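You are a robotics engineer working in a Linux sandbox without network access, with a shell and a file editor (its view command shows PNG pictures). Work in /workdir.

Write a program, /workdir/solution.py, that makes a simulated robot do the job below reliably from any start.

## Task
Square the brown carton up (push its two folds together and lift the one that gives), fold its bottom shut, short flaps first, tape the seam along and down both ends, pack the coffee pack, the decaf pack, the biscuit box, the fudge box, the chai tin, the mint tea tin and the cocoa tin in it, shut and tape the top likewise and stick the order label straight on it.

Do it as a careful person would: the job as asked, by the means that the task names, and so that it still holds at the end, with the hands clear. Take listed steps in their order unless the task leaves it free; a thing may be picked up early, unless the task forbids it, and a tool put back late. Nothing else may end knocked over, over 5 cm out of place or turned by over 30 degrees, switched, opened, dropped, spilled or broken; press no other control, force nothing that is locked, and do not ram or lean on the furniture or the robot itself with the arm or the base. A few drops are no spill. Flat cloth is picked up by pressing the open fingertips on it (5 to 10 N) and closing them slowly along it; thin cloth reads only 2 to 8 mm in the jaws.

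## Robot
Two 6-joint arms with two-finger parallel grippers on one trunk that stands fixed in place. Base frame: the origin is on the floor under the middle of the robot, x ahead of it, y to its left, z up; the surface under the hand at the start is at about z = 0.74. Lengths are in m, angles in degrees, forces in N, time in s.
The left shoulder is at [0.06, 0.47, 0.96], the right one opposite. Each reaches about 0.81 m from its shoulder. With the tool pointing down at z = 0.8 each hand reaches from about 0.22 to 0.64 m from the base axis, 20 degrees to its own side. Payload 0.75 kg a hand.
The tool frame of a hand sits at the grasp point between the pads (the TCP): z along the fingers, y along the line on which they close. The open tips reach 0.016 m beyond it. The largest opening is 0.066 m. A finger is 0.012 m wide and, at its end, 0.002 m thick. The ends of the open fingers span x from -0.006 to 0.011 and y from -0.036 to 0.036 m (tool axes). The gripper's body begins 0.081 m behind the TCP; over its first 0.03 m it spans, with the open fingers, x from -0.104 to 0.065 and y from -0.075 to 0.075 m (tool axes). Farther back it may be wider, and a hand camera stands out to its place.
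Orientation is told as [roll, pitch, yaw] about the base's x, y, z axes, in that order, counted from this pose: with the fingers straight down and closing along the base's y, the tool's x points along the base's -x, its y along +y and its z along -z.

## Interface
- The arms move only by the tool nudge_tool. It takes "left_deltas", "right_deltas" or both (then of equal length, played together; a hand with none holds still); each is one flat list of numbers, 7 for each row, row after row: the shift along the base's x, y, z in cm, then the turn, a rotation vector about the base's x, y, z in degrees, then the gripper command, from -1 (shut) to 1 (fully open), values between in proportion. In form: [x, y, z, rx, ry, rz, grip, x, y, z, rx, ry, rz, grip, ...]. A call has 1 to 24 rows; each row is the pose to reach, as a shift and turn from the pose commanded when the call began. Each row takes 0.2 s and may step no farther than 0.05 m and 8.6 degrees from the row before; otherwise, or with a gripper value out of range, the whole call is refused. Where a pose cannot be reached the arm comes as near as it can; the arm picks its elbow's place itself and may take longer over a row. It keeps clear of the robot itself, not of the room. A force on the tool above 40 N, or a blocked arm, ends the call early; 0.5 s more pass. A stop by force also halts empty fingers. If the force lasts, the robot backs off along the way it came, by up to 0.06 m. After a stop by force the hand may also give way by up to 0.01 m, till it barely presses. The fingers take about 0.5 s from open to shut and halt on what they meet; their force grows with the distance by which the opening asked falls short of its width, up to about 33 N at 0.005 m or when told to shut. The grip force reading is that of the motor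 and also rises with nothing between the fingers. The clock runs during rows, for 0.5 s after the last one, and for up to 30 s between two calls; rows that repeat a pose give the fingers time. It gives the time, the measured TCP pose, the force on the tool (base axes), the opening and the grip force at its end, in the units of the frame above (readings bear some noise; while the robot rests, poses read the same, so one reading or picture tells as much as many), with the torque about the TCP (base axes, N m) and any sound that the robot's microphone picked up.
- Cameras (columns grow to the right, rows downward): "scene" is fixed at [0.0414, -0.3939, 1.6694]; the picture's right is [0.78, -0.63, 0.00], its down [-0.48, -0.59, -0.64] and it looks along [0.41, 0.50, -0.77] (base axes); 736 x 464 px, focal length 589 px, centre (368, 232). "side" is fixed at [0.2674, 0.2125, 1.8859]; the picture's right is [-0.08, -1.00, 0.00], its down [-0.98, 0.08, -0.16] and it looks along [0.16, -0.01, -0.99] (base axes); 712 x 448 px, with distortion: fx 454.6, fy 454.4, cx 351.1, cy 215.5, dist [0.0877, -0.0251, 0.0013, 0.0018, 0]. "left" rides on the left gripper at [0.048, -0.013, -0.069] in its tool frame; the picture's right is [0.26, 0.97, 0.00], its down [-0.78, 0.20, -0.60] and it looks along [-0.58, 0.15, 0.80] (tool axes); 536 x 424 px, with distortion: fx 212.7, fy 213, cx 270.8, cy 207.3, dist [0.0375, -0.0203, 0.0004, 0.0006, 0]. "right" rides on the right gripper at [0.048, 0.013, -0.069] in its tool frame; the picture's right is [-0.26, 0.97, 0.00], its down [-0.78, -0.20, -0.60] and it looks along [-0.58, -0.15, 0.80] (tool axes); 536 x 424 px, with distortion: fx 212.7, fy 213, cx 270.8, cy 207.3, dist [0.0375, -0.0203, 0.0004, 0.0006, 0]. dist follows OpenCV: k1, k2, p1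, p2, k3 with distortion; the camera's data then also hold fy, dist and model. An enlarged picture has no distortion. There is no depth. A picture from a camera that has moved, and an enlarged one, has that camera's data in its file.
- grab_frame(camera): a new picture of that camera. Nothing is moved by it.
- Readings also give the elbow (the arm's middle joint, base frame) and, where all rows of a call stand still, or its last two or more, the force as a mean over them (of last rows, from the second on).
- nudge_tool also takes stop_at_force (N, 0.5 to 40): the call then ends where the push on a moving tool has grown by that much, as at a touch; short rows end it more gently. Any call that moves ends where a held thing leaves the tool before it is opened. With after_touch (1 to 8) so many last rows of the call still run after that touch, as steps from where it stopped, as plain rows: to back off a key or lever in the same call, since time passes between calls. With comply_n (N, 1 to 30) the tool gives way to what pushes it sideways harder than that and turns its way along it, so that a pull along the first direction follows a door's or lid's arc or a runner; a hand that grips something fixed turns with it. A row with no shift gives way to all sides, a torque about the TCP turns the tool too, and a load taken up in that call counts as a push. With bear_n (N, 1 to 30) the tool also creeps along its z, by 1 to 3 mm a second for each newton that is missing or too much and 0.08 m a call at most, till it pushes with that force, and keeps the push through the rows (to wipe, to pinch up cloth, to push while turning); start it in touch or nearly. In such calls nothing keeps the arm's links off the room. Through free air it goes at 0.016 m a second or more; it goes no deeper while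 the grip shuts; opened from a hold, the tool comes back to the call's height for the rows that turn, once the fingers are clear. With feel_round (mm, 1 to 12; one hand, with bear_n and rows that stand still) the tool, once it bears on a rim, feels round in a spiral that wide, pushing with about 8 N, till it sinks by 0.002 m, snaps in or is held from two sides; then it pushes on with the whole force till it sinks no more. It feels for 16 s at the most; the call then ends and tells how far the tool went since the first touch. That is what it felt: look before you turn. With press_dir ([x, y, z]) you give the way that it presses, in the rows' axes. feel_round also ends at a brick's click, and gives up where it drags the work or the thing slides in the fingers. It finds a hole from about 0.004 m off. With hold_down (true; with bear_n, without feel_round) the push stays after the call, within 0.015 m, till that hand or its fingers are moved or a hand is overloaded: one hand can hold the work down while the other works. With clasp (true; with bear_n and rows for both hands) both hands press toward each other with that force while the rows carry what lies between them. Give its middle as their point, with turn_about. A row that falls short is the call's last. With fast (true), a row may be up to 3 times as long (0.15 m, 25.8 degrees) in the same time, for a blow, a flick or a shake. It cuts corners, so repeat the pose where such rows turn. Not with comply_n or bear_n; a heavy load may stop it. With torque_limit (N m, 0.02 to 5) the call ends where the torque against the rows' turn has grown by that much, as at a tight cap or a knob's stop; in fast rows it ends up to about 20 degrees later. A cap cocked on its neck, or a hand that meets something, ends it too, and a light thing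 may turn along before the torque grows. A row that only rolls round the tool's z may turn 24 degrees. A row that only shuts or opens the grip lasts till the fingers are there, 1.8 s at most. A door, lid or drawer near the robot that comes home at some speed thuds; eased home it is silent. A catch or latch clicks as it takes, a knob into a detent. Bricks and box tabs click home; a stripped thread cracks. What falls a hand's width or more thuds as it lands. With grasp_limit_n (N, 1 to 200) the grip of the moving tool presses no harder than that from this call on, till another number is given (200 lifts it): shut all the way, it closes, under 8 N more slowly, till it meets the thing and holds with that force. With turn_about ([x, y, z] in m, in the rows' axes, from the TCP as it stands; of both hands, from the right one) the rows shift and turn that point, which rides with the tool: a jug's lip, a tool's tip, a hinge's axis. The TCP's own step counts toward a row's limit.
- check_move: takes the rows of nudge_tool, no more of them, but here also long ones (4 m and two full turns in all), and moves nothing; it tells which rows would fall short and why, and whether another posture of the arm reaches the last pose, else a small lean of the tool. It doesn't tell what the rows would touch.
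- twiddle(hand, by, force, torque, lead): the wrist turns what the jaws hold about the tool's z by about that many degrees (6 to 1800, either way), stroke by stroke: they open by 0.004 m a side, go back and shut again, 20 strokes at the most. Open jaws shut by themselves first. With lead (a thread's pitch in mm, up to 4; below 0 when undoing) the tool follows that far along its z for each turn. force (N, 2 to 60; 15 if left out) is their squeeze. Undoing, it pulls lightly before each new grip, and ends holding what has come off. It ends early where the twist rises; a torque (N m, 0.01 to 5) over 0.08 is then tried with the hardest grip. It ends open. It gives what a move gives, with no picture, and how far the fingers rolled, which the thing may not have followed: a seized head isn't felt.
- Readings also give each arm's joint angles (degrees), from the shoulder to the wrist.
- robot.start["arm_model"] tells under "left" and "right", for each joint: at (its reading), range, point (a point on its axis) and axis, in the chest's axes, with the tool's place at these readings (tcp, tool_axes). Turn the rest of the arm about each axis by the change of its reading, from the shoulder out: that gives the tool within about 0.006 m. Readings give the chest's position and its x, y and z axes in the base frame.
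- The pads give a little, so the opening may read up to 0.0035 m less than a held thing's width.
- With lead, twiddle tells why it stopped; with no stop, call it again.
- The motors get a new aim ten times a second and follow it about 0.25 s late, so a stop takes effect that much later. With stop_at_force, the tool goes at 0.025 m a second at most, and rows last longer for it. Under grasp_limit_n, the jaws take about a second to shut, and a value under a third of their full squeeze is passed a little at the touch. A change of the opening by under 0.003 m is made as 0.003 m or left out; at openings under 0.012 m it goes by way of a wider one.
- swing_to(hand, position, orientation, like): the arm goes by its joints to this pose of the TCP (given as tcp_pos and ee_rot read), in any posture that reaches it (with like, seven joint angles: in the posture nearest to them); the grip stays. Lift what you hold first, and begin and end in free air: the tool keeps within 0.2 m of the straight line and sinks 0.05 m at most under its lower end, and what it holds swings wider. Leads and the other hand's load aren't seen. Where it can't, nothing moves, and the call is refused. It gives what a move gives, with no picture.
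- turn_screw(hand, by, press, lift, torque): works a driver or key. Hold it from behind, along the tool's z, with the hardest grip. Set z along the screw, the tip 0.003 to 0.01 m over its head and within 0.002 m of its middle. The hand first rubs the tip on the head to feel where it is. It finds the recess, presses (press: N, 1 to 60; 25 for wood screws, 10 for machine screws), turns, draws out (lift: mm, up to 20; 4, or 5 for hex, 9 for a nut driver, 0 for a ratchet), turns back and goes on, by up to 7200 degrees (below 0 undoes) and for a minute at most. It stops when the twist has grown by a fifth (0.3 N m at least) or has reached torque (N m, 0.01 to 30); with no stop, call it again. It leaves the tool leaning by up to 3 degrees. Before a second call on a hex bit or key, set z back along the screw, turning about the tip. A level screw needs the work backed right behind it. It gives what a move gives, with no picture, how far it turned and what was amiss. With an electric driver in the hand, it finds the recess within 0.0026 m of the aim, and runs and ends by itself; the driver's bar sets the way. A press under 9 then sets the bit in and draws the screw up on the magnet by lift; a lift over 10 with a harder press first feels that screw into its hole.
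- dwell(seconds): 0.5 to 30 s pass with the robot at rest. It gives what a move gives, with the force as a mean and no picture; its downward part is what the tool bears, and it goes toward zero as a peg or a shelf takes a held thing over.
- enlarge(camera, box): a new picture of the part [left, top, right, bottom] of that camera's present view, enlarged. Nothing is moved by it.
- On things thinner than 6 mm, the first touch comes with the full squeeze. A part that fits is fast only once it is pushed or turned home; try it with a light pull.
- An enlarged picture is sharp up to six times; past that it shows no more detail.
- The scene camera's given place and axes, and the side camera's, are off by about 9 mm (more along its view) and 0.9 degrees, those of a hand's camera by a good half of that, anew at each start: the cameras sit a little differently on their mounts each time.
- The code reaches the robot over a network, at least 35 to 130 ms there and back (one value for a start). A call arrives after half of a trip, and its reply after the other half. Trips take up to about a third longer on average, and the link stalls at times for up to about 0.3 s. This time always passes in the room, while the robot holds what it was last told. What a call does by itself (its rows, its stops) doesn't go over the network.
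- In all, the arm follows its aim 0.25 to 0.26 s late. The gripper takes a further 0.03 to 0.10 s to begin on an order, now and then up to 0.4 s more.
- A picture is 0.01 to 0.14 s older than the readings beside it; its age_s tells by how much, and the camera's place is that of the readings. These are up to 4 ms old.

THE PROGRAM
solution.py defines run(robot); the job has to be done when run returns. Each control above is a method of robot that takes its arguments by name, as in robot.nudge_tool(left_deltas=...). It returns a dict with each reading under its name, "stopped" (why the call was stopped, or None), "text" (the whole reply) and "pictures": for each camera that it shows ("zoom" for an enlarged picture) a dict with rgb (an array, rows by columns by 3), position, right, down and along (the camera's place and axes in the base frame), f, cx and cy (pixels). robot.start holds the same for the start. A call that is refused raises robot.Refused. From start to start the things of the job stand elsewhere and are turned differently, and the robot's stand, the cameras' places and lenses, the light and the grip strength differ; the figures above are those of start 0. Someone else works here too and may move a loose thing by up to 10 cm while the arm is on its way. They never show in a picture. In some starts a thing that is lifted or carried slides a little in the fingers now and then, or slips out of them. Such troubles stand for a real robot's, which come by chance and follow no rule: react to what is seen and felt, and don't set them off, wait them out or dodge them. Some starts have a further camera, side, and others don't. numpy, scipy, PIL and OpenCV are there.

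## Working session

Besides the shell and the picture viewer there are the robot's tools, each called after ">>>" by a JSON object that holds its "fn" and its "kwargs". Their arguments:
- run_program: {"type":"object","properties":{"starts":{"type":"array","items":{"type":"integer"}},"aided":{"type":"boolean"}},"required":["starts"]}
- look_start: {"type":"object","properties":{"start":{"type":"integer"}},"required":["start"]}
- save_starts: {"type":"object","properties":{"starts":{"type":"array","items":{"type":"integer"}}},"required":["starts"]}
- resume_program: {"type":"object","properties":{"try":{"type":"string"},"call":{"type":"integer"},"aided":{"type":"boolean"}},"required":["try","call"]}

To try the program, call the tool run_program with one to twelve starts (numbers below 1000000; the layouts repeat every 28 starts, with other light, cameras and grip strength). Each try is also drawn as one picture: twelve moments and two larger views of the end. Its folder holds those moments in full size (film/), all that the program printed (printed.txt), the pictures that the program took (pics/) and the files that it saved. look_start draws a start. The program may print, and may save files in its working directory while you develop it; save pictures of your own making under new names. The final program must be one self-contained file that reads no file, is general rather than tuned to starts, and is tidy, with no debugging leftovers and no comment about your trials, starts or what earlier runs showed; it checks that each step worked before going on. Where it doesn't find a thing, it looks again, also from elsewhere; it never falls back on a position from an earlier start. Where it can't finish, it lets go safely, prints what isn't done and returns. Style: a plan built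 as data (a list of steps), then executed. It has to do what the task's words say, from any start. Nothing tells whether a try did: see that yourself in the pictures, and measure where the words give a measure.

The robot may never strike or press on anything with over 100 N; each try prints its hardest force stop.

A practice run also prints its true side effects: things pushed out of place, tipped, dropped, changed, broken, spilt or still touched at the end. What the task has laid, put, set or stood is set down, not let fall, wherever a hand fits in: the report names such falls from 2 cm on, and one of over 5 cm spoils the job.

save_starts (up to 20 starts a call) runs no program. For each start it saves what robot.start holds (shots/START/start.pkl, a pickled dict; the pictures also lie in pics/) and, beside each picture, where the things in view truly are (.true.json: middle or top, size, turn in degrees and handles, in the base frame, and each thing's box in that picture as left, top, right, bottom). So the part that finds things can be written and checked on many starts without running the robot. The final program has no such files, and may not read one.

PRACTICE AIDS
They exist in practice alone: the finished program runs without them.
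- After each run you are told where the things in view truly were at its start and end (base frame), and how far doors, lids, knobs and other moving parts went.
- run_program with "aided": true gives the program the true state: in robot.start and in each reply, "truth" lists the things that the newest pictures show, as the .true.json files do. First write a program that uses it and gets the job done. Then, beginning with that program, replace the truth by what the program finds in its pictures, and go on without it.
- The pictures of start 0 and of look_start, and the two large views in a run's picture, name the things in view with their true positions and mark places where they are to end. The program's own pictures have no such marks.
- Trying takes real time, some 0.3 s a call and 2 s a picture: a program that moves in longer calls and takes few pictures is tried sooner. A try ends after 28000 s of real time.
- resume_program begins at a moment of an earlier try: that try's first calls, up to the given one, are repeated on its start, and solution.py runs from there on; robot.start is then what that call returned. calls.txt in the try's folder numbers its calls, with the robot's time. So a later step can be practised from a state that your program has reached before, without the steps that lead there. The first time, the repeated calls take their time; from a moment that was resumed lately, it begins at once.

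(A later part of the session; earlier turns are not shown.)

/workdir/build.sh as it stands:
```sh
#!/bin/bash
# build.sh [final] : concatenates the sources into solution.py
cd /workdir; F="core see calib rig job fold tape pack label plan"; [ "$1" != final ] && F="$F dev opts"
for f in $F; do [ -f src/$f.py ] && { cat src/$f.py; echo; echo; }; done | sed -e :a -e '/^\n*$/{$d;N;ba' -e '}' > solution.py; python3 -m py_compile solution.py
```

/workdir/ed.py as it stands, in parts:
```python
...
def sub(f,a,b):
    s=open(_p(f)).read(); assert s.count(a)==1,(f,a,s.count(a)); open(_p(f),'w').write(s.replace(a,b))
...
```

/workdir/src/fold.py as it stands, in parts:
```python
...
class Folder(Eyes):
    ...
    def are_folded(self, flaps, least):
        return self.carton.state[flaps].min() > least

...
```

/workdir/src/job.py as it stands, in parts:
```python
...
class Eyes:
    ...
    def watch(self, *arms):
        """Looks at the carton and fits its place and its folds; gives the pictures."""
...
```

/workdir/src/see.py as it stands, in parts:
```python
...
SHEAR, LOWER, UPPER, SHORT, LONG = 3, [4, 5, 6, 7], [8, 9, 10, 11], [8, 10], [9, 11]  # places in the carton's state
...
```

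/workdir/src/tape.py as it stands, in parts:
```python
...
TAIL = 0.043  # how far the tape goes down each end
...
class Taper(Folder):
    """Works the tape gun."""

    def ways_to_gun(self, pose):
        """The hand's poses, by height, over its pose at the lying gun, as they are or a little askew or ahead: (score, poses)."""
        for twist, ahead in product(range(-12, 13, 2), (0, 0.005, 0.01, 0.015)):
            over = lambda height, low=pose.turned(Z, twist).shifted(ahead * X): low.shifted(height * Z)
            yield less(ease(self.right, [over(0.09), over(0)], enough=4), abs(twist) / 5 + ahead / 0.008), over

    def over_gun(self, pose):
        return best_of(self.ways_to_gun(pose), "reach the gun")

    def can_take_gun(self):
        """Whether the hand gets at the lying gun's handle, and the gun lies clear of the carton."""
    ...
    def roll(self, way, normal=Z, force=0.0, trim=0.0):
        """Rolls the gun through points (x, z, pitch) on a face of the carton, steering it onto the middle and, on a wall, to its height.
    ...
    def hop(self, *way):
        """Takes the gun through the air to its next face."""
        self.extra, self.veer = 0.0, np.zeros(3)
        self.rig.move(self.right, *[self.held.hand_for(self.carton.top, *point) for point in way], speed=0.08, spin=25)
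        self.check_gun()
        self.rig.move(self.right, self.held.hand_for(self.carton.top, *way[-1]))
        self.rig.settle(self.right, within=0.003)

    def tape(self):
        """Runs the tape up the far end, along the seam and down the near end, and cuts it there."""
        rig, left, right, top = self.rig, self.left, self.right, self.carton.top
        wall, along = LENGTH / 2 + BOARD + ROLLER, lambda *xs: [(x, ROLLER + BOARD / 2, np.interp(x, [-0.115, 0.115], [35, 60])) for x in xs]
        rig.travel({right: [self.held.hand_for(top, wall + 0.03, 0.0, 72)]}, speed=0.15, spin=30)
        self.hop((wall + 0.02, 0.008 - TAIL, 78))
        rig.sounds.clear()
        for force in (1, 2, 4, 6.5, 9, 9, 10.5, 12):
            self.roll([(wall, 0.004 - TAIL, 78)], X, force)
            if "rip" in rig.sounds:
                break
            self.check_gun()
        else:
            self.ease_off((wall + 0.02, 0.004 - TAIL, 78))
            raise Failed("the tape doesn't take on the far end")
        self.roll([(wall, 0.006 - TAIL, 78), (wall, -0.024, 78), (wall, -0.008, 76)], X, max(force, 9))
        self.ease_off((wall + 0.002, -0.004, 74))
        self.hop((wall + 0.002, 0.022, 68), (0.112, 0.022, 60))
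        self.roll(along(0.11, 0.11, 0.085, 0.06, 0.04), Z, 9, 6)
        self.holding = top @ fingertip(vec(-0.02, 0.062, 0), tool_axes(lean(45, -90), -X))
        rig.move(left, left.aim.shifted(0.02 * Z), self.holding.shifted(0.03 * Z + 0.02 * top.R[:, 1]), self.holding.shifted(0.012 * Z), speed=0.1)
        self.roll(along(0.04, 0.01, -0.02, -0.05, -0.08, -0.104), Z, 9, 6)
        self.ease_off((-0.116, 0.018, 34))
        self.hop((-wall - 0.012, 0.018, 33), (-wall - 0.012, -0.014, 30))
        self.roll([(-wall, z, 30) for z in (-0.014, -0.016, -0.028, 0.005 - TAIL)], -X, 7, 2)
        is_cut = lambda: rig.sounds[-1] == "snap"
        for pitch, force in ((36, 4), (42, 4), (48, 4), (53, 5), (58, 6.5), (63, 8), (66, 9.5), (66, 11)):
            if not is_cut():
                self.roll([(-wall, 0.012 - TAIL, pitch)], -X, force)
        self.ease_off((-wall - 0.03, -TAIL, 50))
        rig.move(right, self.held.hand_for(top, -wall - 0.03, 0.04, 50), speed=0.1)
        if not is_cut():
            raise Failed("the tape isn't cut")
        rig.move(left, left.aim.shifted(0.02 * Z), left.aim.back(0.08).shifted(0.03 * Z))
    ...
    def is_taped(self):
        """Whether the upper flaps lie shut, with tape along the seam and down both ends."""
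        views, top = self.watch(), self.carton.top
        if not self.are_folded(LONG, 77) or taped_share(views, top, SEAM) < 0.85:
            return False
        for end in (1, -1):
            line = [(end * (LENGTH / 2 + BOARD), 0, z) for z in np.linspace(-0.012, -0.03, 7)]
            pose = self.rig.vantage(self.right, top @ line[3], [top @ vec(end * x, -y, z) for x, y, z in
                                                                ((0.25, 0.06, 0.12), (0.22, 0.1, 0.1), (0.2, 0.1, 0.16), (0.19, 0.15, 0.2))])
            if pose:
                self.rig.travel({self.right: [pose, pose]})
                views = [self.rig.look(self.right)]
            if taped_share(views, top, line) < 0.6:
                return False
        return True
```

View /workdir/v/a.png

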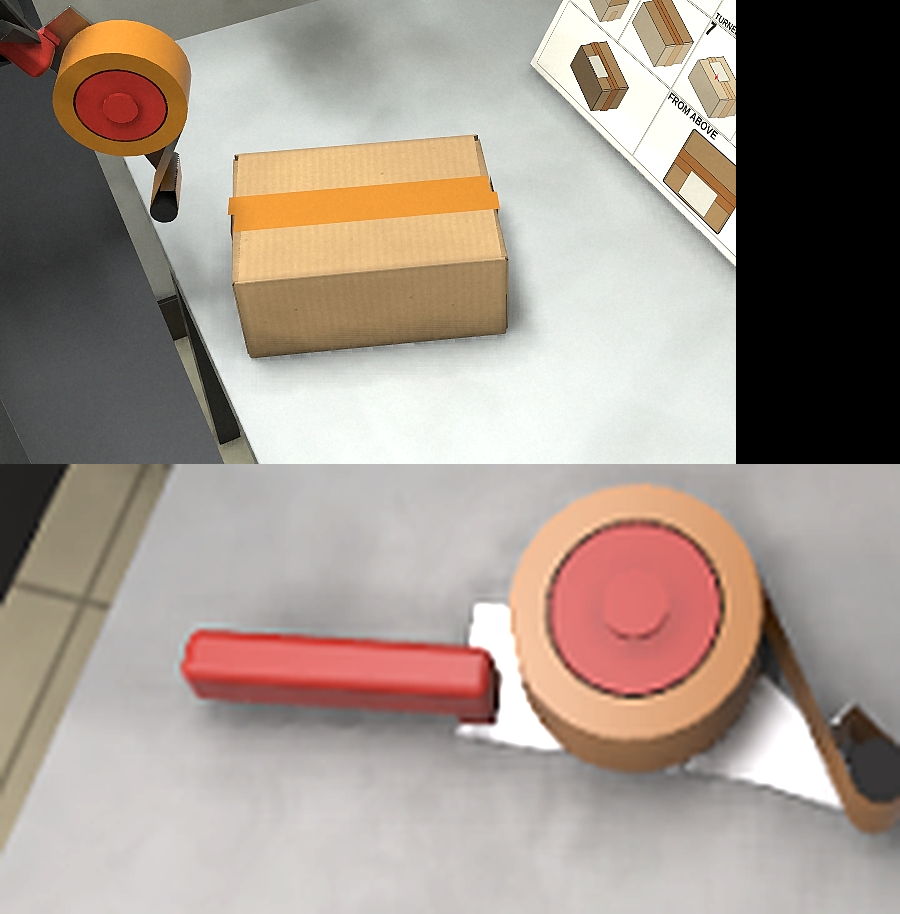

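```bash
cd /workdir; cat > /tmp/e.py <<'E'
from ed import *
sub('tape','''    """Works the tape gun."""

''','''    """Works the tape gun."""

    is_strip_whole = False

''')
sub('tape','''        rig.sounds.clear()
''','''        rig.sounds, self.is_strip_whole = [], False
''')
sub('tape','''        self.hop((-wall - 0.012, 0.018, 33), (-wall - 0.012, -0.014, 30))
        self.roll([(-wall, z, 30) for z in (-0.014, -0.016, -0.028, 0.005 - TAIL)], -X, 7, 2)
''','''        self.hop((-wall - 0.012, 0.018, 29), (-wall - 0.012, -0.014, 24))
        self.roll([(-wall, z, pitch) for z, pitch in ((-0.014, 24), (-0.016, 24), (-0.028, 26), (0.005 - TAIL, 28))], -X, 7, 2)
        self.is_strip_whole = "snap" not in rig.sounds
''')
sub('tape','''with tape along the seam and down both ends."""
        views, top = self.watch(), self.carton.top
        if not self.are_folded(LONG, 77) or taped_share''','''with one strip of tape along the seam and down both ends."""
        views, top = self.watch(), self.carton.top
        if not (self.is_strip_whole and self.are_folded(LONG, 77)) or taped_share''')
E
cat ed.py; ./py /tmp/e.py; diff old/src_0920/tape.py src/tape.py; cat src/job.py
```

```text
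def _p(f): return '/workdir/src/'+f+('' if f.endswith('.py') else '.py')
def sub(f,a,b):
    s=open(_p(f)).read(); assert s.count(a)==1,(f,a,s.count(a)); open(_p(f),'w').write(s.replace(a,b))
def cut(f,a,b,new):
    """replace from marker a up to marker b (None: the end)"""
    s=open(_p(f)).read(); i=s.index(a); j=s.index(b,i) if b else len(s); open(_p(f),'w').write(s[:i]+new+s[j:])
29a30,31
>     is_strip_whole = False
> 
196c198
<         rig.sounds.clear()
---
>         rig.sounds, self.is_strip_whole = [], False
213,214c215,217
<         self.hop((-wall - 0.012, 0.018, 33), (-wall - 0.012, -0.014, 30))
<         self.roll([(-wall, z, 30) for z in (-0.014, -0.016, -0.028, 0.005 - TAIL)], -X, 7, 2)
---
>         self.hop((-wall - 0.012, 0.018, 29), (-wall - 0.012, -0.014, 24))
>         self.roll([(-wall, z, pitch) for z, pitch in ((-0.014, 24), (-0.016, 24), (-0.028, 26), (0.005 - TAIL, 28))], -X, 7, 2)
>         self.is_strip_whole = "snap" not in rig.sounds
227c230
<         """Whether the upper flaps lie shut, with tape along the seam and down both ends."""
---
>         """Whether the upper flaps lie shut, with one strip of tape along the seam and down both ends."""
229c232
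<         if not self.are_folded(LONG, 77) or taped_share(views, top, SEAM) < 0.85:
---
>         if not (self.is_strip_whole and self.are_folded(LONG, 77)) or taped_share(views, top, SEAM) < 0.85:
# ---------------------------------------------------------------- the job: looking

# pairs of places from which the two hands look round: x, y, z and turns about x, y, z from pointing down
SURVEY = [((0.36, 0.39, 0.91, -40, -5, 90), (0.51, -0.01, 0.95, 35, -30, 75)),
          ((0.46, 0.13, 1.11, -50, -30, 90), (0.47, -0.44, 0.92, 35, 5, 90)),
          ((0.40, 0.12, 0.94, 15, -30, 60), (0.30, -0.41, 0.94, 25, -20, 90)),
          ((0.43, 0.22, 0.90, -50, 20, 0), (0.49, -0.41, 0.91, 45, -10, 0)),
          ((0.44, 0.16, 0.90, 0, -10, -90), (0.45, -0.25, 1.00, 45, -25, -90)),
          ((0.30, 0.24, 0.92, -20, -30, -90), (0.33, -0.36, 1.03, 0, -15, 0)),
          ((0.36, 0.32, 0.90, -40, -20, -15), (0.45, -0.03, 0.92, 40, 5, 30)),
          ((0.36, 0.35, 1.03, 0, -10, 0), (0.35, -0.02, 0.99, 5, -25, 30))]
# the table, the beam that carries the arms, and what stands at the table's back
ROOM = [(Pose((0.5, 0, TABLE - 0.1)), (1.2, 2.4, 0.2)), (Pose((0, 0, 0.7)), (0.3, 1.2, 0.28)), (Pose((0.86, 0.1, 0.87)), (0.2, 0.7, 0.26))]
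UNSEEN = (Pose((0.5, 0, TABLE)), (0.6, 1.6, 0.16))  # what may stand on the table before it has been looked over
# places from which a hand looks at the carton (ahead of it, to the hand's side of it, height), each with others in its stead
OVER = ((-0.03, 0.14, 1.26), (-0.04, 0.16, 1.22), (-0.05, 0.18, 1.2), (-0.1, 0.24, 1.2))
BESIDE = ((-0.04, 0.3, 1.14), (-0.04, 0.3, 1.08), (-0.06, 0.24, 1.16), (-0.1, 0.36, 1.1), (0, 0.36, 1.05))
AHEAD = ((0.12, 0.24, 1.14), (0.12, 0.24, 1.08), (0.1, 0.26, 1.04), (0.06, 0.3, 1.08), (0, 0.36, 1.05))
BEHIND = ((-0.18, 0.17, 1.18), (-0.16, 0.18, 1.14), (-0.14, 0.2, 1.1), (-0.14, 0.3, 1.1))
SPOT = vec(0.39, -0.05)  # where both hands reach all round the carton


class Eyes:
    """Keeps track of where the things are."""

    def __init__(self, robot):
        self.rig = Rig(robot, self.obstacles)
        self.arms = self.left, self.right = self.rig.arms
        self.carton, self.gun, self.label = Carton(), Gun(), order_label()
        self.goods = {item.name: item for item in goods()}
        self.things = [self.gun, self.label, *self.goods.values()]
        self.gun_home = self.held = self.holding = None
        self.attempt, self.extra, self.veer = 0, 0.0, np.zeros(3)

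    def obstacles(self, *but):
        if self.carton.pose is None:
            return ROOM + [UNSEEN]
        return ROOM + [block for thing in [self.carton] + self.things if thing not in but for block in thing.bulk()]

    def lookalikes(self):
        """The outlines of the things on the table that may show in the colour of card."""
        return [thing.pose @ outline for thing, outline in
                [(self.gun, drum(0.062, 0.055, (0.036, 0.0085, 0))), (self.gun, block((0.09, 0.08, 0.055), (0.115, -0.025, 0)))]
                + [(item, block(item.size + 0.008)) for item in self.goods.values()] if thing.pose and thing.on_table]

    def look_round(self):
        views = []
        for pair in SURVEY:
            poses = [Pose(p[:3], rot(X, p[3]) @ rot(Y, p[4]) @ rot(Z, p[5]) @ DOWN) for p in pair]
            self.rig.travel({arm: [pose, pose] for arm, pose in zip(self.arms, poses)}, grip=1)
            views += [self.rig.look(arm) for arm in self.arms]
        return views

    def survey(self):
        """Looks the table over, finds the things and learns the arms' and cameras' errors from them."""
        views, flat = self.look_round() + (self.look_over() if self.attempt else []), flat_carton()
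        for arm in self.arms:
            study_hand(arm, [view for view in views if view.arm is arm])
        calibrate(self.arms, views, self.gun, flat, list(self.goods.values()))
        for arm in self.arms:
            arm.read(self.rig.reply)
            arm.aim = arm.pose
        for thing in [flat] + self.things:
            if thing.pose is None:
                self.pick_out(thing, views, BENCH)
        if flat.pose is None:
            raise Failed("the carton isn't found")
        flat.arrange(vec(*flat.state[:2], wrap(flat.state[2], 180)))
        self.carton.arrange(np.r_[(flat.pose @ (Y * WIDTH / 2))[:2], flat.state[2], FLAT, np.zeros(8)])
        for thing in self.things:
            if thing.pose is None:
                self.find(thing)
        self.gun_home = self.gun.state

    def are_found(self):
        return self.gun_home is not None

    def pick_out(self, thing, views, area):
        """Searches an area for a thing, in all its stances if it has fallen; leaves it as it was thought to be unless it is found."""
        known = thing.stance, thing.state, thing.pose
        others = [other for other in self.things if other is not thing and other.pose and other.on_table]
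        avoid = [(other.pose @ other.foot, other.size[1] / 2 + 0.012) for other in others]
        if self.carton.pose and not self.carton.lying and thing in self.things:
            avoid += [(self.carton.pose @ (x * X), 0.1) for x in (-0.04, 0.04)]

        def best_fit(stance):
            thing.rest(stance)
            place, fit = search(views, thing, area, avoid)
            if known[2]:
                place[2] = known[1][2] + wrap(place[2] - known[1][2], thing.period)
            thing.arrange(place)
            return refine(views, thing) if fit > 0.45 else 0.0, (stance, thing.state, thing.pose)

        fit, found = best_fit(thing.stance)
        for stance in [stance for stance in thing.stances if stance != known[0] and thing.has_fallen and fit < 0.75]:
            other_fit, other = best_fit(stance)
            if other_fit > max(fit + 0.05, 0.55):
                fit, found = other_fit, other
        stance, thing.state, thing.pose = found if fit > 0.45 else known
        thing.rest(stance)
        return fit > 0.45

    def confirm(self, thing, views):
        """Updates a thing's place from fresh pictures; false if they don't show it thereabouts."""
        known = thing.state
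        if thing is self.carton:
            sigma = np.r_[0.02, 0.02, 6, np.zeros(9)]
            stays = match(views, thing, sigma, self.lookalikes()) > 0.8 - 0.05 * self.attempt
            stays = stays and np.all(np.abs(thing.state - known) <= sigma * 0.7)
            thing.arrange(known)
            return stays
        if refine(views, thing) > 0.7:
            return True
        thing.arrange(known)
        return self.pick_out(thing, views, around(known, 0.13))

    def seek(self, thing):
        """Looks for a thing where it was, from several sides, and then all over the table; gives whether it is found."""
        if thing.pose:
            target = thing.pose @ (Z * thing.size[2])
            for arm in sorted(self.arms, key=lambda arm: norm(arm.shoulder - target)):
                for swing in (0, 50, -50):
                    toward = rot(Z, swing) @ unit((arm.shoulder - target) * vec(1, 1, 0))
                    pose = self.rig.vantage(arm, target, [target + out * toward + up * Z for out, up in ((0.08, 0.25), (0.18, 0.25), (0.2, 0.35))])
                    if pose:
                        self.rig.travel({arm: [pose, pose]}, grip=1)
                        if self.pick_out(thing, [self.rig.look(arm)], around(thing.state, 0.15)):
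                            return True
        return self.pick_out(thing, self.look_over(), BENCH)

    def find(self, thing):
        if thing is self.carton:
            self.watch()
        elif not self.seek(thing):
            raise Failed("the %s isn't found" % thing.name)

    def look_over(self):
        """Pictures of the whole table from high up."""
        views = []
        for arm in self.arms:
            for x, y in ((0.6, 0.05), (0.3, 0.05), (0.33, 0.5), (0.6, 0.45)):
                target = vec(x, y * arm.side, TABLE)
                pose = self.rig.vantage(arm, target, [vec(0.6 * x + 0.12, (0.5 * y + 0.17) * arm.side, z) for z in (1.16, 1.1, 1.2)])
                if pose:
                    self.rig.travel({arm: [pose, pose]}, grip=1)
                    views.append(self.rig.look(arm))
        return views

    def stand_back(self, *arms, eyes=BESIDE):
        """Takes hands to where they are out of the way and see the carton; gives those that get there."""
        target = self.carton.pose.p + 0.02 * Z
        poses = {arm: self.rig.vantage(arm, target, [vec(target[0] + x, target[1] + y * arm.side, z) for x, y, z in eyes]) for arm in arms}
        paths = {arm: [pose, pose] for arm, pose in poses.items() if pose}
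        if paths:
            self.rig.travel(paths, grip=1)
        return list(paths)

    def watch(self, *arms):
        """Looks at the carton and fits its place and its folds; gives the pictures."""
        carton, arms = self.carton, arms or self.arms
        look = lambda eyes: [self.rig.look(arm) for arm in self.stand_back(*arms, eyes=eyes)]
        known, over = carton.state, look(OVER)
        sigma = np.r_[0.04, 0.04, 12, 30 if carton.lying else 3, np.zeros(4), np.full(4, 0 if carton.lying else 20)]
        for eyes in (BESIDE, AHEAD, BEHIND):
            views = over + look(eyes)
            for turn in (0, 35, -35, 70, -70) if views else ():
                carton.arrange(known + turn * (np.arange(12) == 2))
                if match(views, carton, sigma, self.lookalikes()) > 0.85 and refine(views, carton, sigma / 4) > 0.55:
                    return views
            carton.arrange(known)
        raise Failed("the carton isn't as it should be")

    def stays(self, thing, paths, sure):
        """Takes open hands along {arm: [pose, ...]} as long as a look from each pose shows a thing where it was.

        Once its place is sure, a look that doesn't make it out is let pass.
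        """
        first = thing.pose
        for poses in zip(*paths.values()):
            self.rig.travel({arm: [pose] for arm, pose in zip(paths, poses)}, grip=1)
            self.rig.settle(*paths, within=0.003)
            for _ in range(3):
                last = thing.pose
                if not (self.confirm(thing, [self.rig.look(arm) for arm in paths]) or sure):
                    self.find(thing)
                    return False
                if last.is_near(thing.pose, 0.004, 3):
                    break
            if not first.is_near(thing.pose, 0.015, 8):
                return False
        return True

    def approach(self, thing, plan):
        """Brings the hands to where they begin on a thing; `plan` gives their paths and whatever else it has chosen, which is handed on."""
        found_unmoved = 0
        for _ in range(5):
            paths, choice = plan()
            before = thing.pose
            if self.stays(thing, paths, found_unmoved > 1):
                return choice
            found_unmoved = found_unmoved + 1 if before.is_near(thing.pose, 0.006, 3) else 0
        raise Failed("the %s doesn't stay put" % thing.name)

    def set_down(self, arm, pose, opening, speed=0.05):
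        """Lowers what a hand holds onto what is to bear it, and opens the jaws so far."""
        thing, arm.weight = arm.holds, 0.0
        self.rig.push(arm, pose, speed=speed, hold=1)
        thing.on_table = True
        arm.carry()
        self.rig.grip(arm, opening, hold=2)


def best_of(options, what):
    """The choice with the highest score among (score, choice); a score of None rules it out."""
    options = [option for option in options if option[0] is not None]
    if not options:
        raise Failed("there is no way to " + what)
    return max(options, key=lambda option: option[0])[1]


def ease(arm, poses, room=None, enough=10.0):
    """How much an arm has to spare at the tightest of some poses, up to enough; None if it can't take them all."""
    spare = enough
    for pose in poses:
        spare = min(spare, arm.slack(pose))
        if spare < 1:
            return None
    if np.abs(np.diff([arm.postures(pose)[0][0] for pose in poses], axis=0)).max(initial=0) > 140:
        return None
    if room:
        spare = min(spare, min(room(pose) for pose in poses) / 0.001 + 1)
    return spare if spare >= 1 else None


def less(score, cost):
    return None if score is None else score - cost
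```

```bash
cd /workdir; cp opts_full.py src/opts.py; ./build.sh
```

```text
(no output)
```

>>> {"fn": "run_program", "kwargs": {"starts": [92,93,94,95,96,97,98,99,100,101,102,110], "aided": true}}

```text
start 92: the program ran to its end; ended at 364 s after 215 calls; force stops 0; side effects: none; picture: runs/215_start92/film.png
truly, at the start (base frame, m): brown carton middle [0.364, 0.062, 0.742], turned -87.0 degrees; coffee pack middle [0.424, 0.532, 0.757], turned 76.0 degrees; brown carton inside top [0.319, 0.059, 0.828], turned -87.0 degrees; decaf pack middle [0.366, 0.347, 0.757], turned -56.0 degrees; biscuit box middle [0.618, 0.391, 0.755], turned 51.0 degrees; fudge box middle [0.477, 0.355, 0.754], turned 113.0 degrees; chai tin middle [0.338, 0.448, 0.758], turned 178.0 degrees; mint tea tin middle [0.64, 0.121, 0.758], turned 126.0 degrees; cocoa tin middle [0.471, 0.25, 0.758], turned 167.0 degrees; order label middle [0.641, -0.274, 0.815], turned -75.0 degrees; brown carton front bottom flap middle [0.27, 0.056, 0.742], turned to 0.0 degrees (shut 90.0, open 0.0); brown carton back bottom flap middle [0.28, -0.113, 0.752], turned to 0.0 degrees (shut 90.0, open 0.0); brown carton left bottom flap middle [0.272, 0.092, 0.749], turned to 0.0 degrees (shut 90.0, open 0.0); brown carton back wall middle [0.374, -0.108, 0.752], turned to 178.0 degrees (shut 90.0, open 0.0); brown carton left wall middle [0.362, 0.097, 0.749], turned to 2.0 degrees (shut 90.0, open 0.0); brown carton right bottom flap middle [0.286, -0.148, 0.745], turned to -0.0 degrees (shut 90.0, open 0.0)
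truly, at the end (base frame, m): brown carton middle [0.411, 0.05, 0.876], turned 159.0 degrees; coffee pack middle [0.424, 0.532, 0.757], turned 76.0 degrees; brown carton inside top [0.379, -0.031, 0.921], turned 159.0 degrees; decaf pack middle [0.366, 0.347, 0.757], turned -56.0 degrees; biscuit box middle [0.618, 0.391, 0.755], turned 51.0 degrees; fudge box middle [0.477, 0.355, 0.754], turned 113.0 degrees; chai tin middle [0.338, 0.448, 0.758], turned 178.0 degrees; mint tea tin middle [0.64, 0.121, 0.758], turned 126.0 degrees; cocoa tin middle [0.472, 0.258, 0.758], turned 174.0 degrees; order label middle [0.641, -0.274, 0.815], turned -75.0 degrees; red tape gun middle [0.406, -0.39, 0.769], turned 10.0 degrees; brown carton front bottom flap middle [0.398, 0.018, 0.953], turned to 53.4 degrees (shut 90.0, open 0.0); brown carton right bottom flap middle [0.303, -0.003, 0.922], turned to 92.1 degrees (shut 90.0, open 0.0); brown carton back bottom flap middle [0.355, -0.077, 0.953], turned to 53.4 degrees (shut 90.0, open 0.0); brown carton back top flap middle [0.342, -0.11, 0.783], turned to -1.0 degrees (shut 90.0, open 0.0); brown carton back wall middle [0.342, -0.11, 0.876], turned to 92.1 degrees (shut 90.0, open 0.0)
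truly, parts that move: brown carton front bottom flap turns from 90 (shut) to 0 (open) degrees: 0 at the start, 0 to 90.4 on the way, 53.4 at the end; brown carton back bottom flap turns from 90 (shut) to 0 (open) degrees: 0 at the start, -2.5 to 90.4 on the way, 53.4 at the end; brown carton left bottom flap turns from 90 (shut) to 0 (open) degrees: 0 at the start, 0 to 155.1 on the way, 93.6 at the end; brown carton back wall turns from 90 (shut) to 0 (open) degrees: 178 at the start, 45 to 178 on the way, 92.1 at the end; brown carton left wall turns from 90 (shut) to 0 (open) degrees: 2 at the start, 2 to 135 on the way, 88.1 at the end; brown carton right bottom flap turns from 90 (shut) to 0 (open) degrees: -0 at the start, -0 to 152.5 on the way, 92.1 at the end; brown carton back top flap turns from 90 (shut) to 0 (open) degrees: 0 at the start, -1 to 0 on the way, -1 at the end; brown carton front top flap turns from 90 (shut) to 0 (open) degrees: 0 at the start, 0 to 0 on the way, 0 at the end

start 93: the program ran to its end; ended at 1077 s after 708 calls; force stops 0; side effects: none; picture: runs/215_start93/film.png
truly, at the start (base frame, m): brown carton middle [0.413, 0.019, 0.742], turned -91.0 degrees; coffee pack middle [0.328, 0.225, 0.757], turned -6.0 degrees; brown carton inside top [0.369, 0.019, 0.828], turned -91.0 degrees; decaf pack middle [0.419, 0.219, 0.757], turned -88.0 degrees; biscuit box middle [0.539, 0.229, 0.755], turned 94.0 degrees; fudge box middle [0.476, 0.345, 0.754], turned 92.0 degrees; chai tin middle [0.347, 0.406, 0.758], turned -111.0 degrees; mint tea tin middle [0.659, 0.37, 0.758], turned -123.0 degrees; cocoa tin middle [0.562, 0.368, 0.758], turned -120.0 degrees; order label middle [0.73, -0.353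, 0.815], turned -76.0 degrees; brown carton left bottom flap middle [0.324, 0.055, 0.749], turned to 0.0 degrees (shut 90.0, open 0.0); brown carton front bottom flap middle [0.319, 0.02, 0.742], turned to 0.0 degrees (shut 90.0, open 0.0); brown carton back bottom flap middle [0.318, -0.15, 0.752], turned to 0.0 degrees (shut 90.0, open 0.0); brown carton left wall middle [0.414, 0.054, 0.749], turned to 2.0 degrees (shut 90.0, open 0.0); brown carton back wall middle [0.411, -0.151, 0.752], turned to 178.0 degrees (shut 90.0, open 0.0); brown carton right bottom flap middle [0.321, -0.185, 0.745], turned to -0.0 degrees (shut 90.0, open 0.0)
truly, at the end (base frame, m): brown carton middle [0.422, 0.024, 0.792], turned -23.0 degrees; coffee pack middle [0.366, 0.02, 0.764], turned -23.0 degrees; brown carton inside top [0.389, -0.056, 0.748], turned -23.0 degrees; decaf pack middle [0.466, -0.022, 0.764], turned -23.0 degrees; biscuit box middle [0.321, -0.096, 0.762], turned 157.0 degrees; fudge box middle [0.423, -0.137, 0.761], turned 157.0 degrees; chai tin middle [0.45, -0.086, 0.765], turned 156.0 degrees; mint tea tin middle [0.389, -0.058, 0.761], turned -113.0 degrees; cocoa tin middle [0.344, -0.039, 0.765], turned -113.0 degrees; order label middle [0.374, -0.099, 0.845], turned -112.0 degrees; brown carton back top flap middle [0.376, -0.098, 0.843], turned to 90.2 degrees (shut 90.0, open 0.0); brown carton front top flap middle [0.405, -0.016, 0.843], turned to 90.2 degrees (shut 90.0, open 0.0); brown carton left top flap middle [0.319, -0.026, 0.839], turned to 90.0 degrees (shut 90.0, open 0.0); brown carton back wall middle [0.36, -0.138, 0.792], turned to 91.6 degrees (shut 90.0, open 0.0); brown carton right top flap middle [0.463, -0.088, 0.839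], turned to 90.0 degrees (shut 90.0, open 0.0); brown carton left wall middle [0.278, -0.01, 0.792], turned to 88.4 degrees (shut 90.0, open 0.0)
truly, parts that move: brown carton left bottom flap turns from 90 (shut) to 0 (open) degrees: 0 at the start, 0 to 153.3 on the way, 89.7 at the end; brown carton front bottom flap turns from 90 (shut) to 0 (open) degrees: 0 at the start, 0 to 90.4 on the way, 90 at the end; brown carton back bottom flap turns from 90 (shut) to 0 (open) degrees: 0 at the start, -0.4 to 90.4 on the way, 90 at the end; brown carton left wall turns from 90 (shut) to 0 (open) degrees: 2 at the start, 2 to 135 on the way, 88.4 at the end; brown carton back wall turns from 90 (shut) to 0 (open) degrees: 178 at the start, 45 to 178 on the way, 91.6 at the end; brown carton right bottom flap turns from 90 (shut) to 0 (open) degrees: -0 at the start, -0 to 152.1 on the way, 89.7 at the end; brown carton front top flap turns from 90 (shut) to 0 (open) degrees: 0 at the start, 0 to 90.3 on the way, 90.2 at the end; brown carton left top flap turns from 90 (shut) to 0 (open) degrees: 0 at the start, 0 to 129.5 on the way, 90 at the end

start 94: the program ran to its end; ended at 1050 s after 726 calls; force stops 0; side effects: none; picture: runs/215_start94/film.png
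truly, at the start (base frame, m): brown carton middle [0.45, 0.115, 0.742], turned -90.0 degrees; coffee pack middle [0.318, 0.311, 0.757], turned 126.0 degrees; brown carton inside top [0.405, 0.115, 0.828], turned -90.0 degrees; decaf pack middle [0.425, 0.33, 0.757], turned -92.0 degrees; biscuit box middle [0.677, 0.221, 0.755], turned -89.0 degrees; fudge box middle [0.663, 0.393, 0.754], turned -169.0 degrees; chai tin middle [0.341, 0.417, 0.758], turned -91.0 degrees; mint tea tin middle [0.512, 0.537, 0.758], turned -115.0 degrees; cocoa tin middle [0.43, 0.463, 0.758], turned -116.0 degrees; order label middle [0.695, -0.27, 0.815], turned -90.0 degrees; brown carton back bottom flap middle [0.356, -0.055, 0.752], turned to 0.0 degrees (shut 90.0, open 0.0); brown carton front bottom flap middle [0.356, 0.115, 0.742], turned to 0.0 degrees (shut 90.0, open 0.0); brown carton back wall middle [0.45, -0.055, 0.752], turned to 178.0 degrees (shut 90.0, open 0.0); brown carton left bottom flap middle [0.36, 0.15, 0.749], turned to 0.0 degrees (shut 90.0, open 0.0); brown carton left wall middle [0.45, 0.15, 0.749], turned to 2.0 degrees (shut 90.0, open 0.0); brown carton back top flap middle [0.544, -0.055, 0.752], turned to 0.0 degrees (shut 90.0, open 0.0)
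truly, at the end (base frame, m): brown carton middle [0.432, 0.032, 0.792], turned -22.0 degrees; coffee pack middle [0.377, 0.027, 0.764], turned 158.0 degrees; brown carton inside top [0.4, -0.048, 0.748], turned -22.0 degrees; decaf pack middle [0.474, -0.014, 0.764], turned -21.0 degrees; biscuit box middle [0.331, -0.088, 0.762], turned -22.0 degrees; fudge box middle [0.43, -0.128, 0.761], turned 158.0 degrees; chai tin middle [0.464, -0.077, 0.765], turned 158.0 degrees; mint tea tin middle [0.407, -0.054, 0.761], turned -112.0 degrees; cocoa tin middle [0.357, -0.034, 0.765], turned -110.0 degrees; order label middle [0.387, -0.085, 0.845], turned -111.0 degrees; brown carton back top flap middle [0.385, -0.09, 0.843], turned to 90.2 degrees (shut 90.0, open 0.0); brown carton front top flap middle [0.416, -0.008, 0.843], turned to 90.2 degrees (shut 90.0, open 0.0); brown carton right top flap middle [0.473, -0.079, 0.839], turned to 90.0 degrees (shut 90.0, open 0.0); brown carton left top flap middle [0.328, -0.019, 0.839], turned to 90.0 degrees (shut 90.0, open 0.0); red tape gun middle [0.461, -0.328, 0.769], turned 10.0 degrees; brown carton back wall middle [0.369, -0.13, 0.792], turned to 90.8 degrees (shut 90.0, open 0.0)
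truly, parts that move: brown carton back bottom flap turns from 90 (shut) to 0 (open) degrees: 0 at the start, -1.5 to 90.6 on the way, 90 at the end; brown carton front bottom flap turns from 90 (shut) to 0 (open) degrees: 0 at the start, 0 to 90.5 on the way, 90 at the end; brown carton back wall turns from 90 (shut) to 0 (open) degrees: 178 at the start, 45 to 178 on the way, 90.8 at the end; brown carton left bottom flap turns from 90 (shut) to 0 (open) degrees: 0 at the start, 0 to 155.8 on the way, 89.7 at the end; brown carton left wall turns from 90 (shut) to 0 (open) degrees: 2 at the start, 2 to 135 on the way, 89.2 at the end; brown carton back top flap turns from 90 (shut) to 0 (open) degrees: 0 at the start, -0.4 to 90.3 on the way, 90.2 at the end; brown carton front top flap turns from 90 (shut) to 0 (open) degrees: 0 at the start, -1.1 to 90.3 on the way, 90.2 at the end; brown carton left top flap turns from 90 (shut) to 0 (open) degrees: 0 at the start, 0 to 129.4 on the way, 90 at the end

start 95: the program ran to its end; ended at 1188 s after 788 calls; force stops 0; side effects: none; picture: runs/215_start95/film.png
truly, at the start (base frame, m): coffee pack middle [0.471, 0.331, 0.757], turned -152.0 degrees; brown carton inside top [0.405, -0.085, 0.828], turned -90.0 degrees; decaf pack middle [0.344, 0.332, 0.757], turned 161.0 degrees; biscuit box middle [0.667, -0.175, 0.755], turned 141.0 degrees; fudge box middle [0.679, 0.134, 0.754], turned -100.0 degrees; chai tin middle [0.315, 0.248, 0.758], turned -9.0 degrees; mint tea tin middle [0.387, 0.203, 0.758], turned -152.0 degrees; cocoa tin middle [0.542, 0.08, 0.758], turned -92.0 degrees; order label middle [0.695, -0.47, 0.815], turned -90.0 degrees; brown carton left bottom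 flap middle [0.36, -0.05, 0.749], turned to 0.0 degrees (shut 90.0, open 0.0); brown carton front bottom flap middle [0.356, -0.085, 0.742], turned to 0.0 degrees (shut 90.0, open 0.0); brown carton left wall middle [0.45, -0.05, 0.749], turned to 2.0 degrees (shut 90.0, open 0.0); brown carton back bottom flap middle [0.356, -0.255, 0.752], turned to 0.0 degrees (shut 90.0, open 0.0); brown carton back wall middle [0.45, -0.255, 0.752], turned to 178.0 degrees (shut 90.0, open 0.0); brown carton right bottom flap middle [0.36, -0.29, 0.745], turned to -0.0 degrees (shut 90.0, open 0.0); brown carton right wall middle [0.45, -0.29, 0.745], turned to 2.0 degrees (shut 90.0, open 0.0)
truly, at the end (base frame, m): brown carton middle [0.423, 0.033, 0.792], turned -21.0 degrees; coffee pack middle [0.371, 0.024, 0.764], turned 160.0 degrees; brown carton inside top [0.392, -0.048, 0.748], turned -21.0 degrees; decaf pack middle [0.465, -0.012, 0.764], turned -21.0 degrees; biscuit box middle [0.323, -0.089, 0.762], turned -21.0 degrees; fudge box middle [0.417, -0.125, 0.761], turned -21.0 degrees; chai tin middle [0.453, -0.076, 0.765], turned 159.0 degrees; mint tea tin middle [0.399, -0.054, 0.761], turned 160.0 degrees; cocoa tin middle [0.343, -0.033, 0.765], turned 69.0 degrees; order label middle [0.379, -0.087, 0.845], turned -110.0 degrees; brown carton back top flap middle [0.38, -0.09, 0.843], turned to 90.2 degrees (shut 90.0, open 0.0); brown carton front top flap middle [0.408, -0.007, 0.843], turned to 90.2 degrees (shut 90.0, open 0.0); brown carton left top flap middle [0.321, -0.02, 0.839], turned to 90.0 degrees (shut 90.0, open 0.0); brown carton back wall middle [0.365, -0.131, 0.792], turned to 91.4 degrees (shut 90.0, open 0.0); brown carton right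 top flap middle [0.467, -0.078, 0.839], turned to 90.0 degrees (shut 90.0, open 0.0); brown carton left wall middle [0.28, -0.006, 0.792], turned to 88.6 degrees (shut 90.0, open 0.0)
truly, parts that move: brown carton left bottom flap turns from 90 (shut) to 0 (open) degrees: 0 at the start, 0 to 154.3 on the way, 89.7 at the end; brown carton front bottom flap turns from 90 (shut) to 0 (open) degrees: 0 at the start, 0 to 90.4 on the way, 90 at the end; brown carton left wall turns from 90 (shut) to 0 (open) degrees: 2 at the start, 2 to 135 on the way, 88.6 at the end; brown carton back bottom flap turns from 90 (shut) to 0 (open) degrees: 0 at the start, -0.6 to 90.4 on the way, 90 at the end; brown carton back wall turns from 90 (shut) to 0 (open) degrees: 178 at the start, 45 to 178 on the way, 91.4 at the end; brown carton right bottom flap turns from 90 (shut) to 0 (open) degrees: -0 at the start, -0 to 152.5 on the way, 89.7 at the end; brown carton right wall turns from 90 (shut) to 0 (open) degrees: 2 at the start, 2 to 135 on the way, 88.6 at the end; brown carton left top flap turns from 90 (shut) to 0 (open) degrees: 0 at the start, 0 to 129.5 on the way, 90 at the end

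start 96: the program ran to its end; ended at 1121 s after 734 calls; force stops 0; side effects: none; picture: runs/215_start96/film.png
truly, at the start (base frame, m): brown carton middle [0.404, -0.045, 0.742], turned -87.0 degrees; coffee pack middle [0.385, 0.144, 0.757], turned -180.0 degrees; brown carton inside top [0.359, -0.047, 0.828], turned -87.0 degrees; decaf pack middle [0.41, 0.261, 0.757], turned -63.0 degrees; biscuit box middle [0.573, 0.379, 0.755], turned 175.0 degrees; fudge box middle [0.581, 0.043, 0.754], turned 75.0 degrees; chai tin middle [0.292, 0.343, 0.758], turned -31.0 degrees; mint tea tin middle [0.555, 0.261, 0.758], turned -97.0 degrees; cocoa tin middle [0.501, 0.178, 0.758], turned 166.0 degrees; order label middle [0.758, -0.345, 0.815], turned -107.0 degrees; brown carton left bottom flap middle [0.312, -0.015, 0.749], turned to 0.0 degrees (shut 90.0, open 0.0); brown carton front bottom flap middle [0.31, -0.05, 0.742], turned to 0.0 degrees (shut 90.0, open 0.0); brown carton left wall middle [0.402, -0.01, 0.749], turned to 2.0 degrees (shut 90.0, open 0.0); brown carton back bottom flap middle [0.318, -0.22, 0.752], turned to 0.0 degrees (shut 90.0, open 0.0); brown carton back wall middle [0.412, -0.215, 0.752], turned to 178.0 degrees (shut 90.0, open 0.0); brown carton left top flap middle [0.492, -0.006, 0.749], turned to 0.0 degrees (shut 90.0, open 0.0)
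truly, at the end (base frame, m): brown carton middle [0.429, 0.03, 0.792], turned -22.0 degrees; coffee pack middle [0.377, 0.023, 0.764], turned 158.0 degrees; decaf pack middle [0.482, -0.022, 0.764], turned -23.0 degrees; biscuit box middle [0.334, -0.092, 0.762], turned 158.0 degrees; fudge box middle [0.432, -0.133, 0.761], turned 158.0 degrees; chai tin middle [0.461, -0.08, 0.765], turned 69.0 degrees; mint tea tin middle [0.403, -0.056, 0.761], turned -112.0 degrees; cocoa tin middle [0.353, -0.037, 0.765], turned 158.0 degrees; order label middle [0.383, -0.092, 0.845], turned -113.0 degrees; brown carton back top flap middle [0.385, -0.093, 0.843], turned to 90.2 degrees (shut 90.0, open 0.0); brown carton front top flap middle [0.413, -0.01, 0.843], turned to 90.2 degrees (shut 90.0, open 0.0); brown carton right top flap middle [0.471, -0.083, 0.839], turned to 90.0 degrees (shut 90.0, open 0.0); brown carton back wall middle [0.369, -0.133, 0.792], turned to 92.2 degrees (shut 90.0, open 0.0); brown carton left top flap middle [0.327, -0.021, 0.839], turned to 90.0 degrees (shut 90.0, open 0.0); red tape gun middle [0.417, -0.478, 0.769], turned 10.0 degrees; brown carton right wall middle [0.512, -0.098, 0.792], turned to 87.8 degrees (shut 90.0, open 0.0)
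truly, parts that move: brown carton left bottom flap turns from 90 (shut) to 0 (open) degrees: 0 at the start, 0 to 155.1 on the way, 89.7 at the end; brown carton front bottom flap turns from 90 (shut) to 0 (open) degrees: 0 at the start, 0 to 90.4 on the way, 90 at the end; brown carton left wall turns from 90 (shut) to 0 (open) degrees: 2 at the start, 2 to 135 on the way, 87.8 at the end; brown carton back bottom flap turns from 90 (shut) to 0 (open) degrees: 0 at the start, -4.5 to 90.4 on the way, 90 at the end; brown carton back wall turns from 90 (shut) to 0 (open) degrees: 178 at the start, 45 to 178 on the way, 92.2 at the end; brown carton left top flap turns from 90 (shut) to 0 (open) degrees: 0 at the start, 0 to 129.5 on the way, 90 at the end; brown carton front top flap turns from 90 (shut) to 0 (open) degrees: 0 at the start, 0 to 90.3 on the way, 90.2 at the end; brown carton back top flap turns from 90 (shut) to 0 (open) degrees: 0 at the start, -0.7 to 90.3 on the way, 90.2 at the end

start 97: the program ran to its end; ended at 1108 s after 763 calls; force stops 0; side effects: none; picture: runs/215_start97/film.png
truly, at the start (base frame, m): brown carton middle [0.45, 0.015, 0.742], turned -90.0 degrees; coffee pack middle [0.34, 0.23, 0.757], turned -87.0 degrees; brown carton inside top [0.405, 0.015, 0.828], turned -90.0 degrees; decaf pack middle [0.425, 0.23, 0.757], turned -92.0 degrees; biscuit box middle [0.51, 0.23, 0.755], turned -88.0 degrees; fudge box middle [0.61, 0.256, 0.754], turned 71.0 degrees; chai tin middle [0.452, 0.414, 0.758], turned 124.0 degrees; mint tea tin middle [0.642, 0.112, 0.758], turned -34.0 degrees; cocoa tin middle [0.323, 0.325, 0.758], turned -7.0 degrees; order label middle [0.695, -0.37, 0.815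], turned -90.0 degrees; brown carton front bottom flap middle [0.356, 0.015, 0.742], turned to 0.0 degrees (shut 90.0, open 0.0); brown carton left bottom flap middle [0.36, 0.05, 0.749], turned to 0.0 degrees (shut 90.0, open 0.0); brown carton back bottom flap middle [0.356, -0.155, 0.752], turned to 0.0 degrees (shut 90.0, open 0.0); brown carton left wall middle [0.45, 0.05, 0.749], turned to 2.0 degrees (shut 90.0, open 0.0); brown carton back wall middle [0.45, -0.155, 0.752], turned to 178.0 degrees (shut 90.0, open 0.0); brown carton right bottom flap middle [0.36, -0.19, 0.745], turned to -0.0 degrees (shut 90.0, open 0.0)
truly, at the end (base frame, m): brown carton middle [0.428, 0.025, 0.792], turned -21.0 degrees; coffee pack middle [0.365, 0.02, 0.764], turned 161.0 degrees; brown carton inside top [0.396, -0.056, 0.748], turned -21.0 degrees; decaf pack middle [0.479, -0.025, 0.764], turned -22.0 degrees; biscuit box middle [0.332, -0.098, 0.762], turned -21.0 degrees; fudge box middle [0.438, -0.138, 0.761], turned -22.0 degrees; chai tin middle [0.461, -0.083, 0.765], turned 70.0 degrees; mint tea tin middle [0.404, -0.063, 0.761], turned -22.0 degrees; cocoa tin middle [0.35, -0.041, 0.765], turned -22.0 degrees; order label middle [0.383, -0.096, 0.845], turned -113.0 degrees; red tape gun middle [0.458, -0.425, 0.769], turned 11.0 degrees; brown carton back wall middle [0.371, -0.139, 0.792], turned to 92.2 degrees (shut 90.0, open 0.0); brown carton front top flap middle [0.412, -0.015, 0.843], turned to 90.2 degrees (shut 90.0, open 0.0); label feeder middle [0.721, -0.37, 0.777], turned -90.0 degrees; brown carton left top flap middle [0.326, -0.027, 0.839], turned to 90.0 degrees (shut 90.0, open 0.0); brown carton back top flap middle [0.386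, -0.099, 0.843], turned to 90.2 degrees (shut 90.0, open 0.0)
truly, parts that move: brown carton front bottom flap turns from 90 (shut) to 0 (open) degrees: 0 at the start, 0 to 90.4 on the way, 90 at the end; brown carton left bottom flap turns from 90 (shut) to 0 (open) degrees: 0 at the start, 0 to 154.3 on the way, 89.7 at the end; brown carton back bottom flap turns from 90 (shut) to 0 (open) degrees: 0 at the start, -0.8 to 90.3 on the way, 90 at the end; brown carton left wall turns from 90 (shut) to 0 (open) degrees: 2 at the start, 2 to 135 on the way, 87.8 at the end; brown carton back wall turns from 90 (shut) to 0 (open) degrees: 178 at the start, 45 to 178 on the way, 92.2 at the end; brown carton right bottom flap turns from 90 (shut) to 0 (open) degrees: -0 at the start, -0 to 153.2 on the way, 89.8 at the end; brown carton front top flap turns from 90 (shut) to 0 (open) degrees: 0 at the start, -0.8 to 90.3 on the way, 90.2 at the end; brown carton left top flap turns from 90 (shut) to 0 (open) degrees: 0 at the start, 0 to 129.5 on the way, 90 at the end

start 98: the program ran to its end; ended at 1018 s after 701 calls; force stops 0; side effects: none; picture: runs/215_start98/film.png
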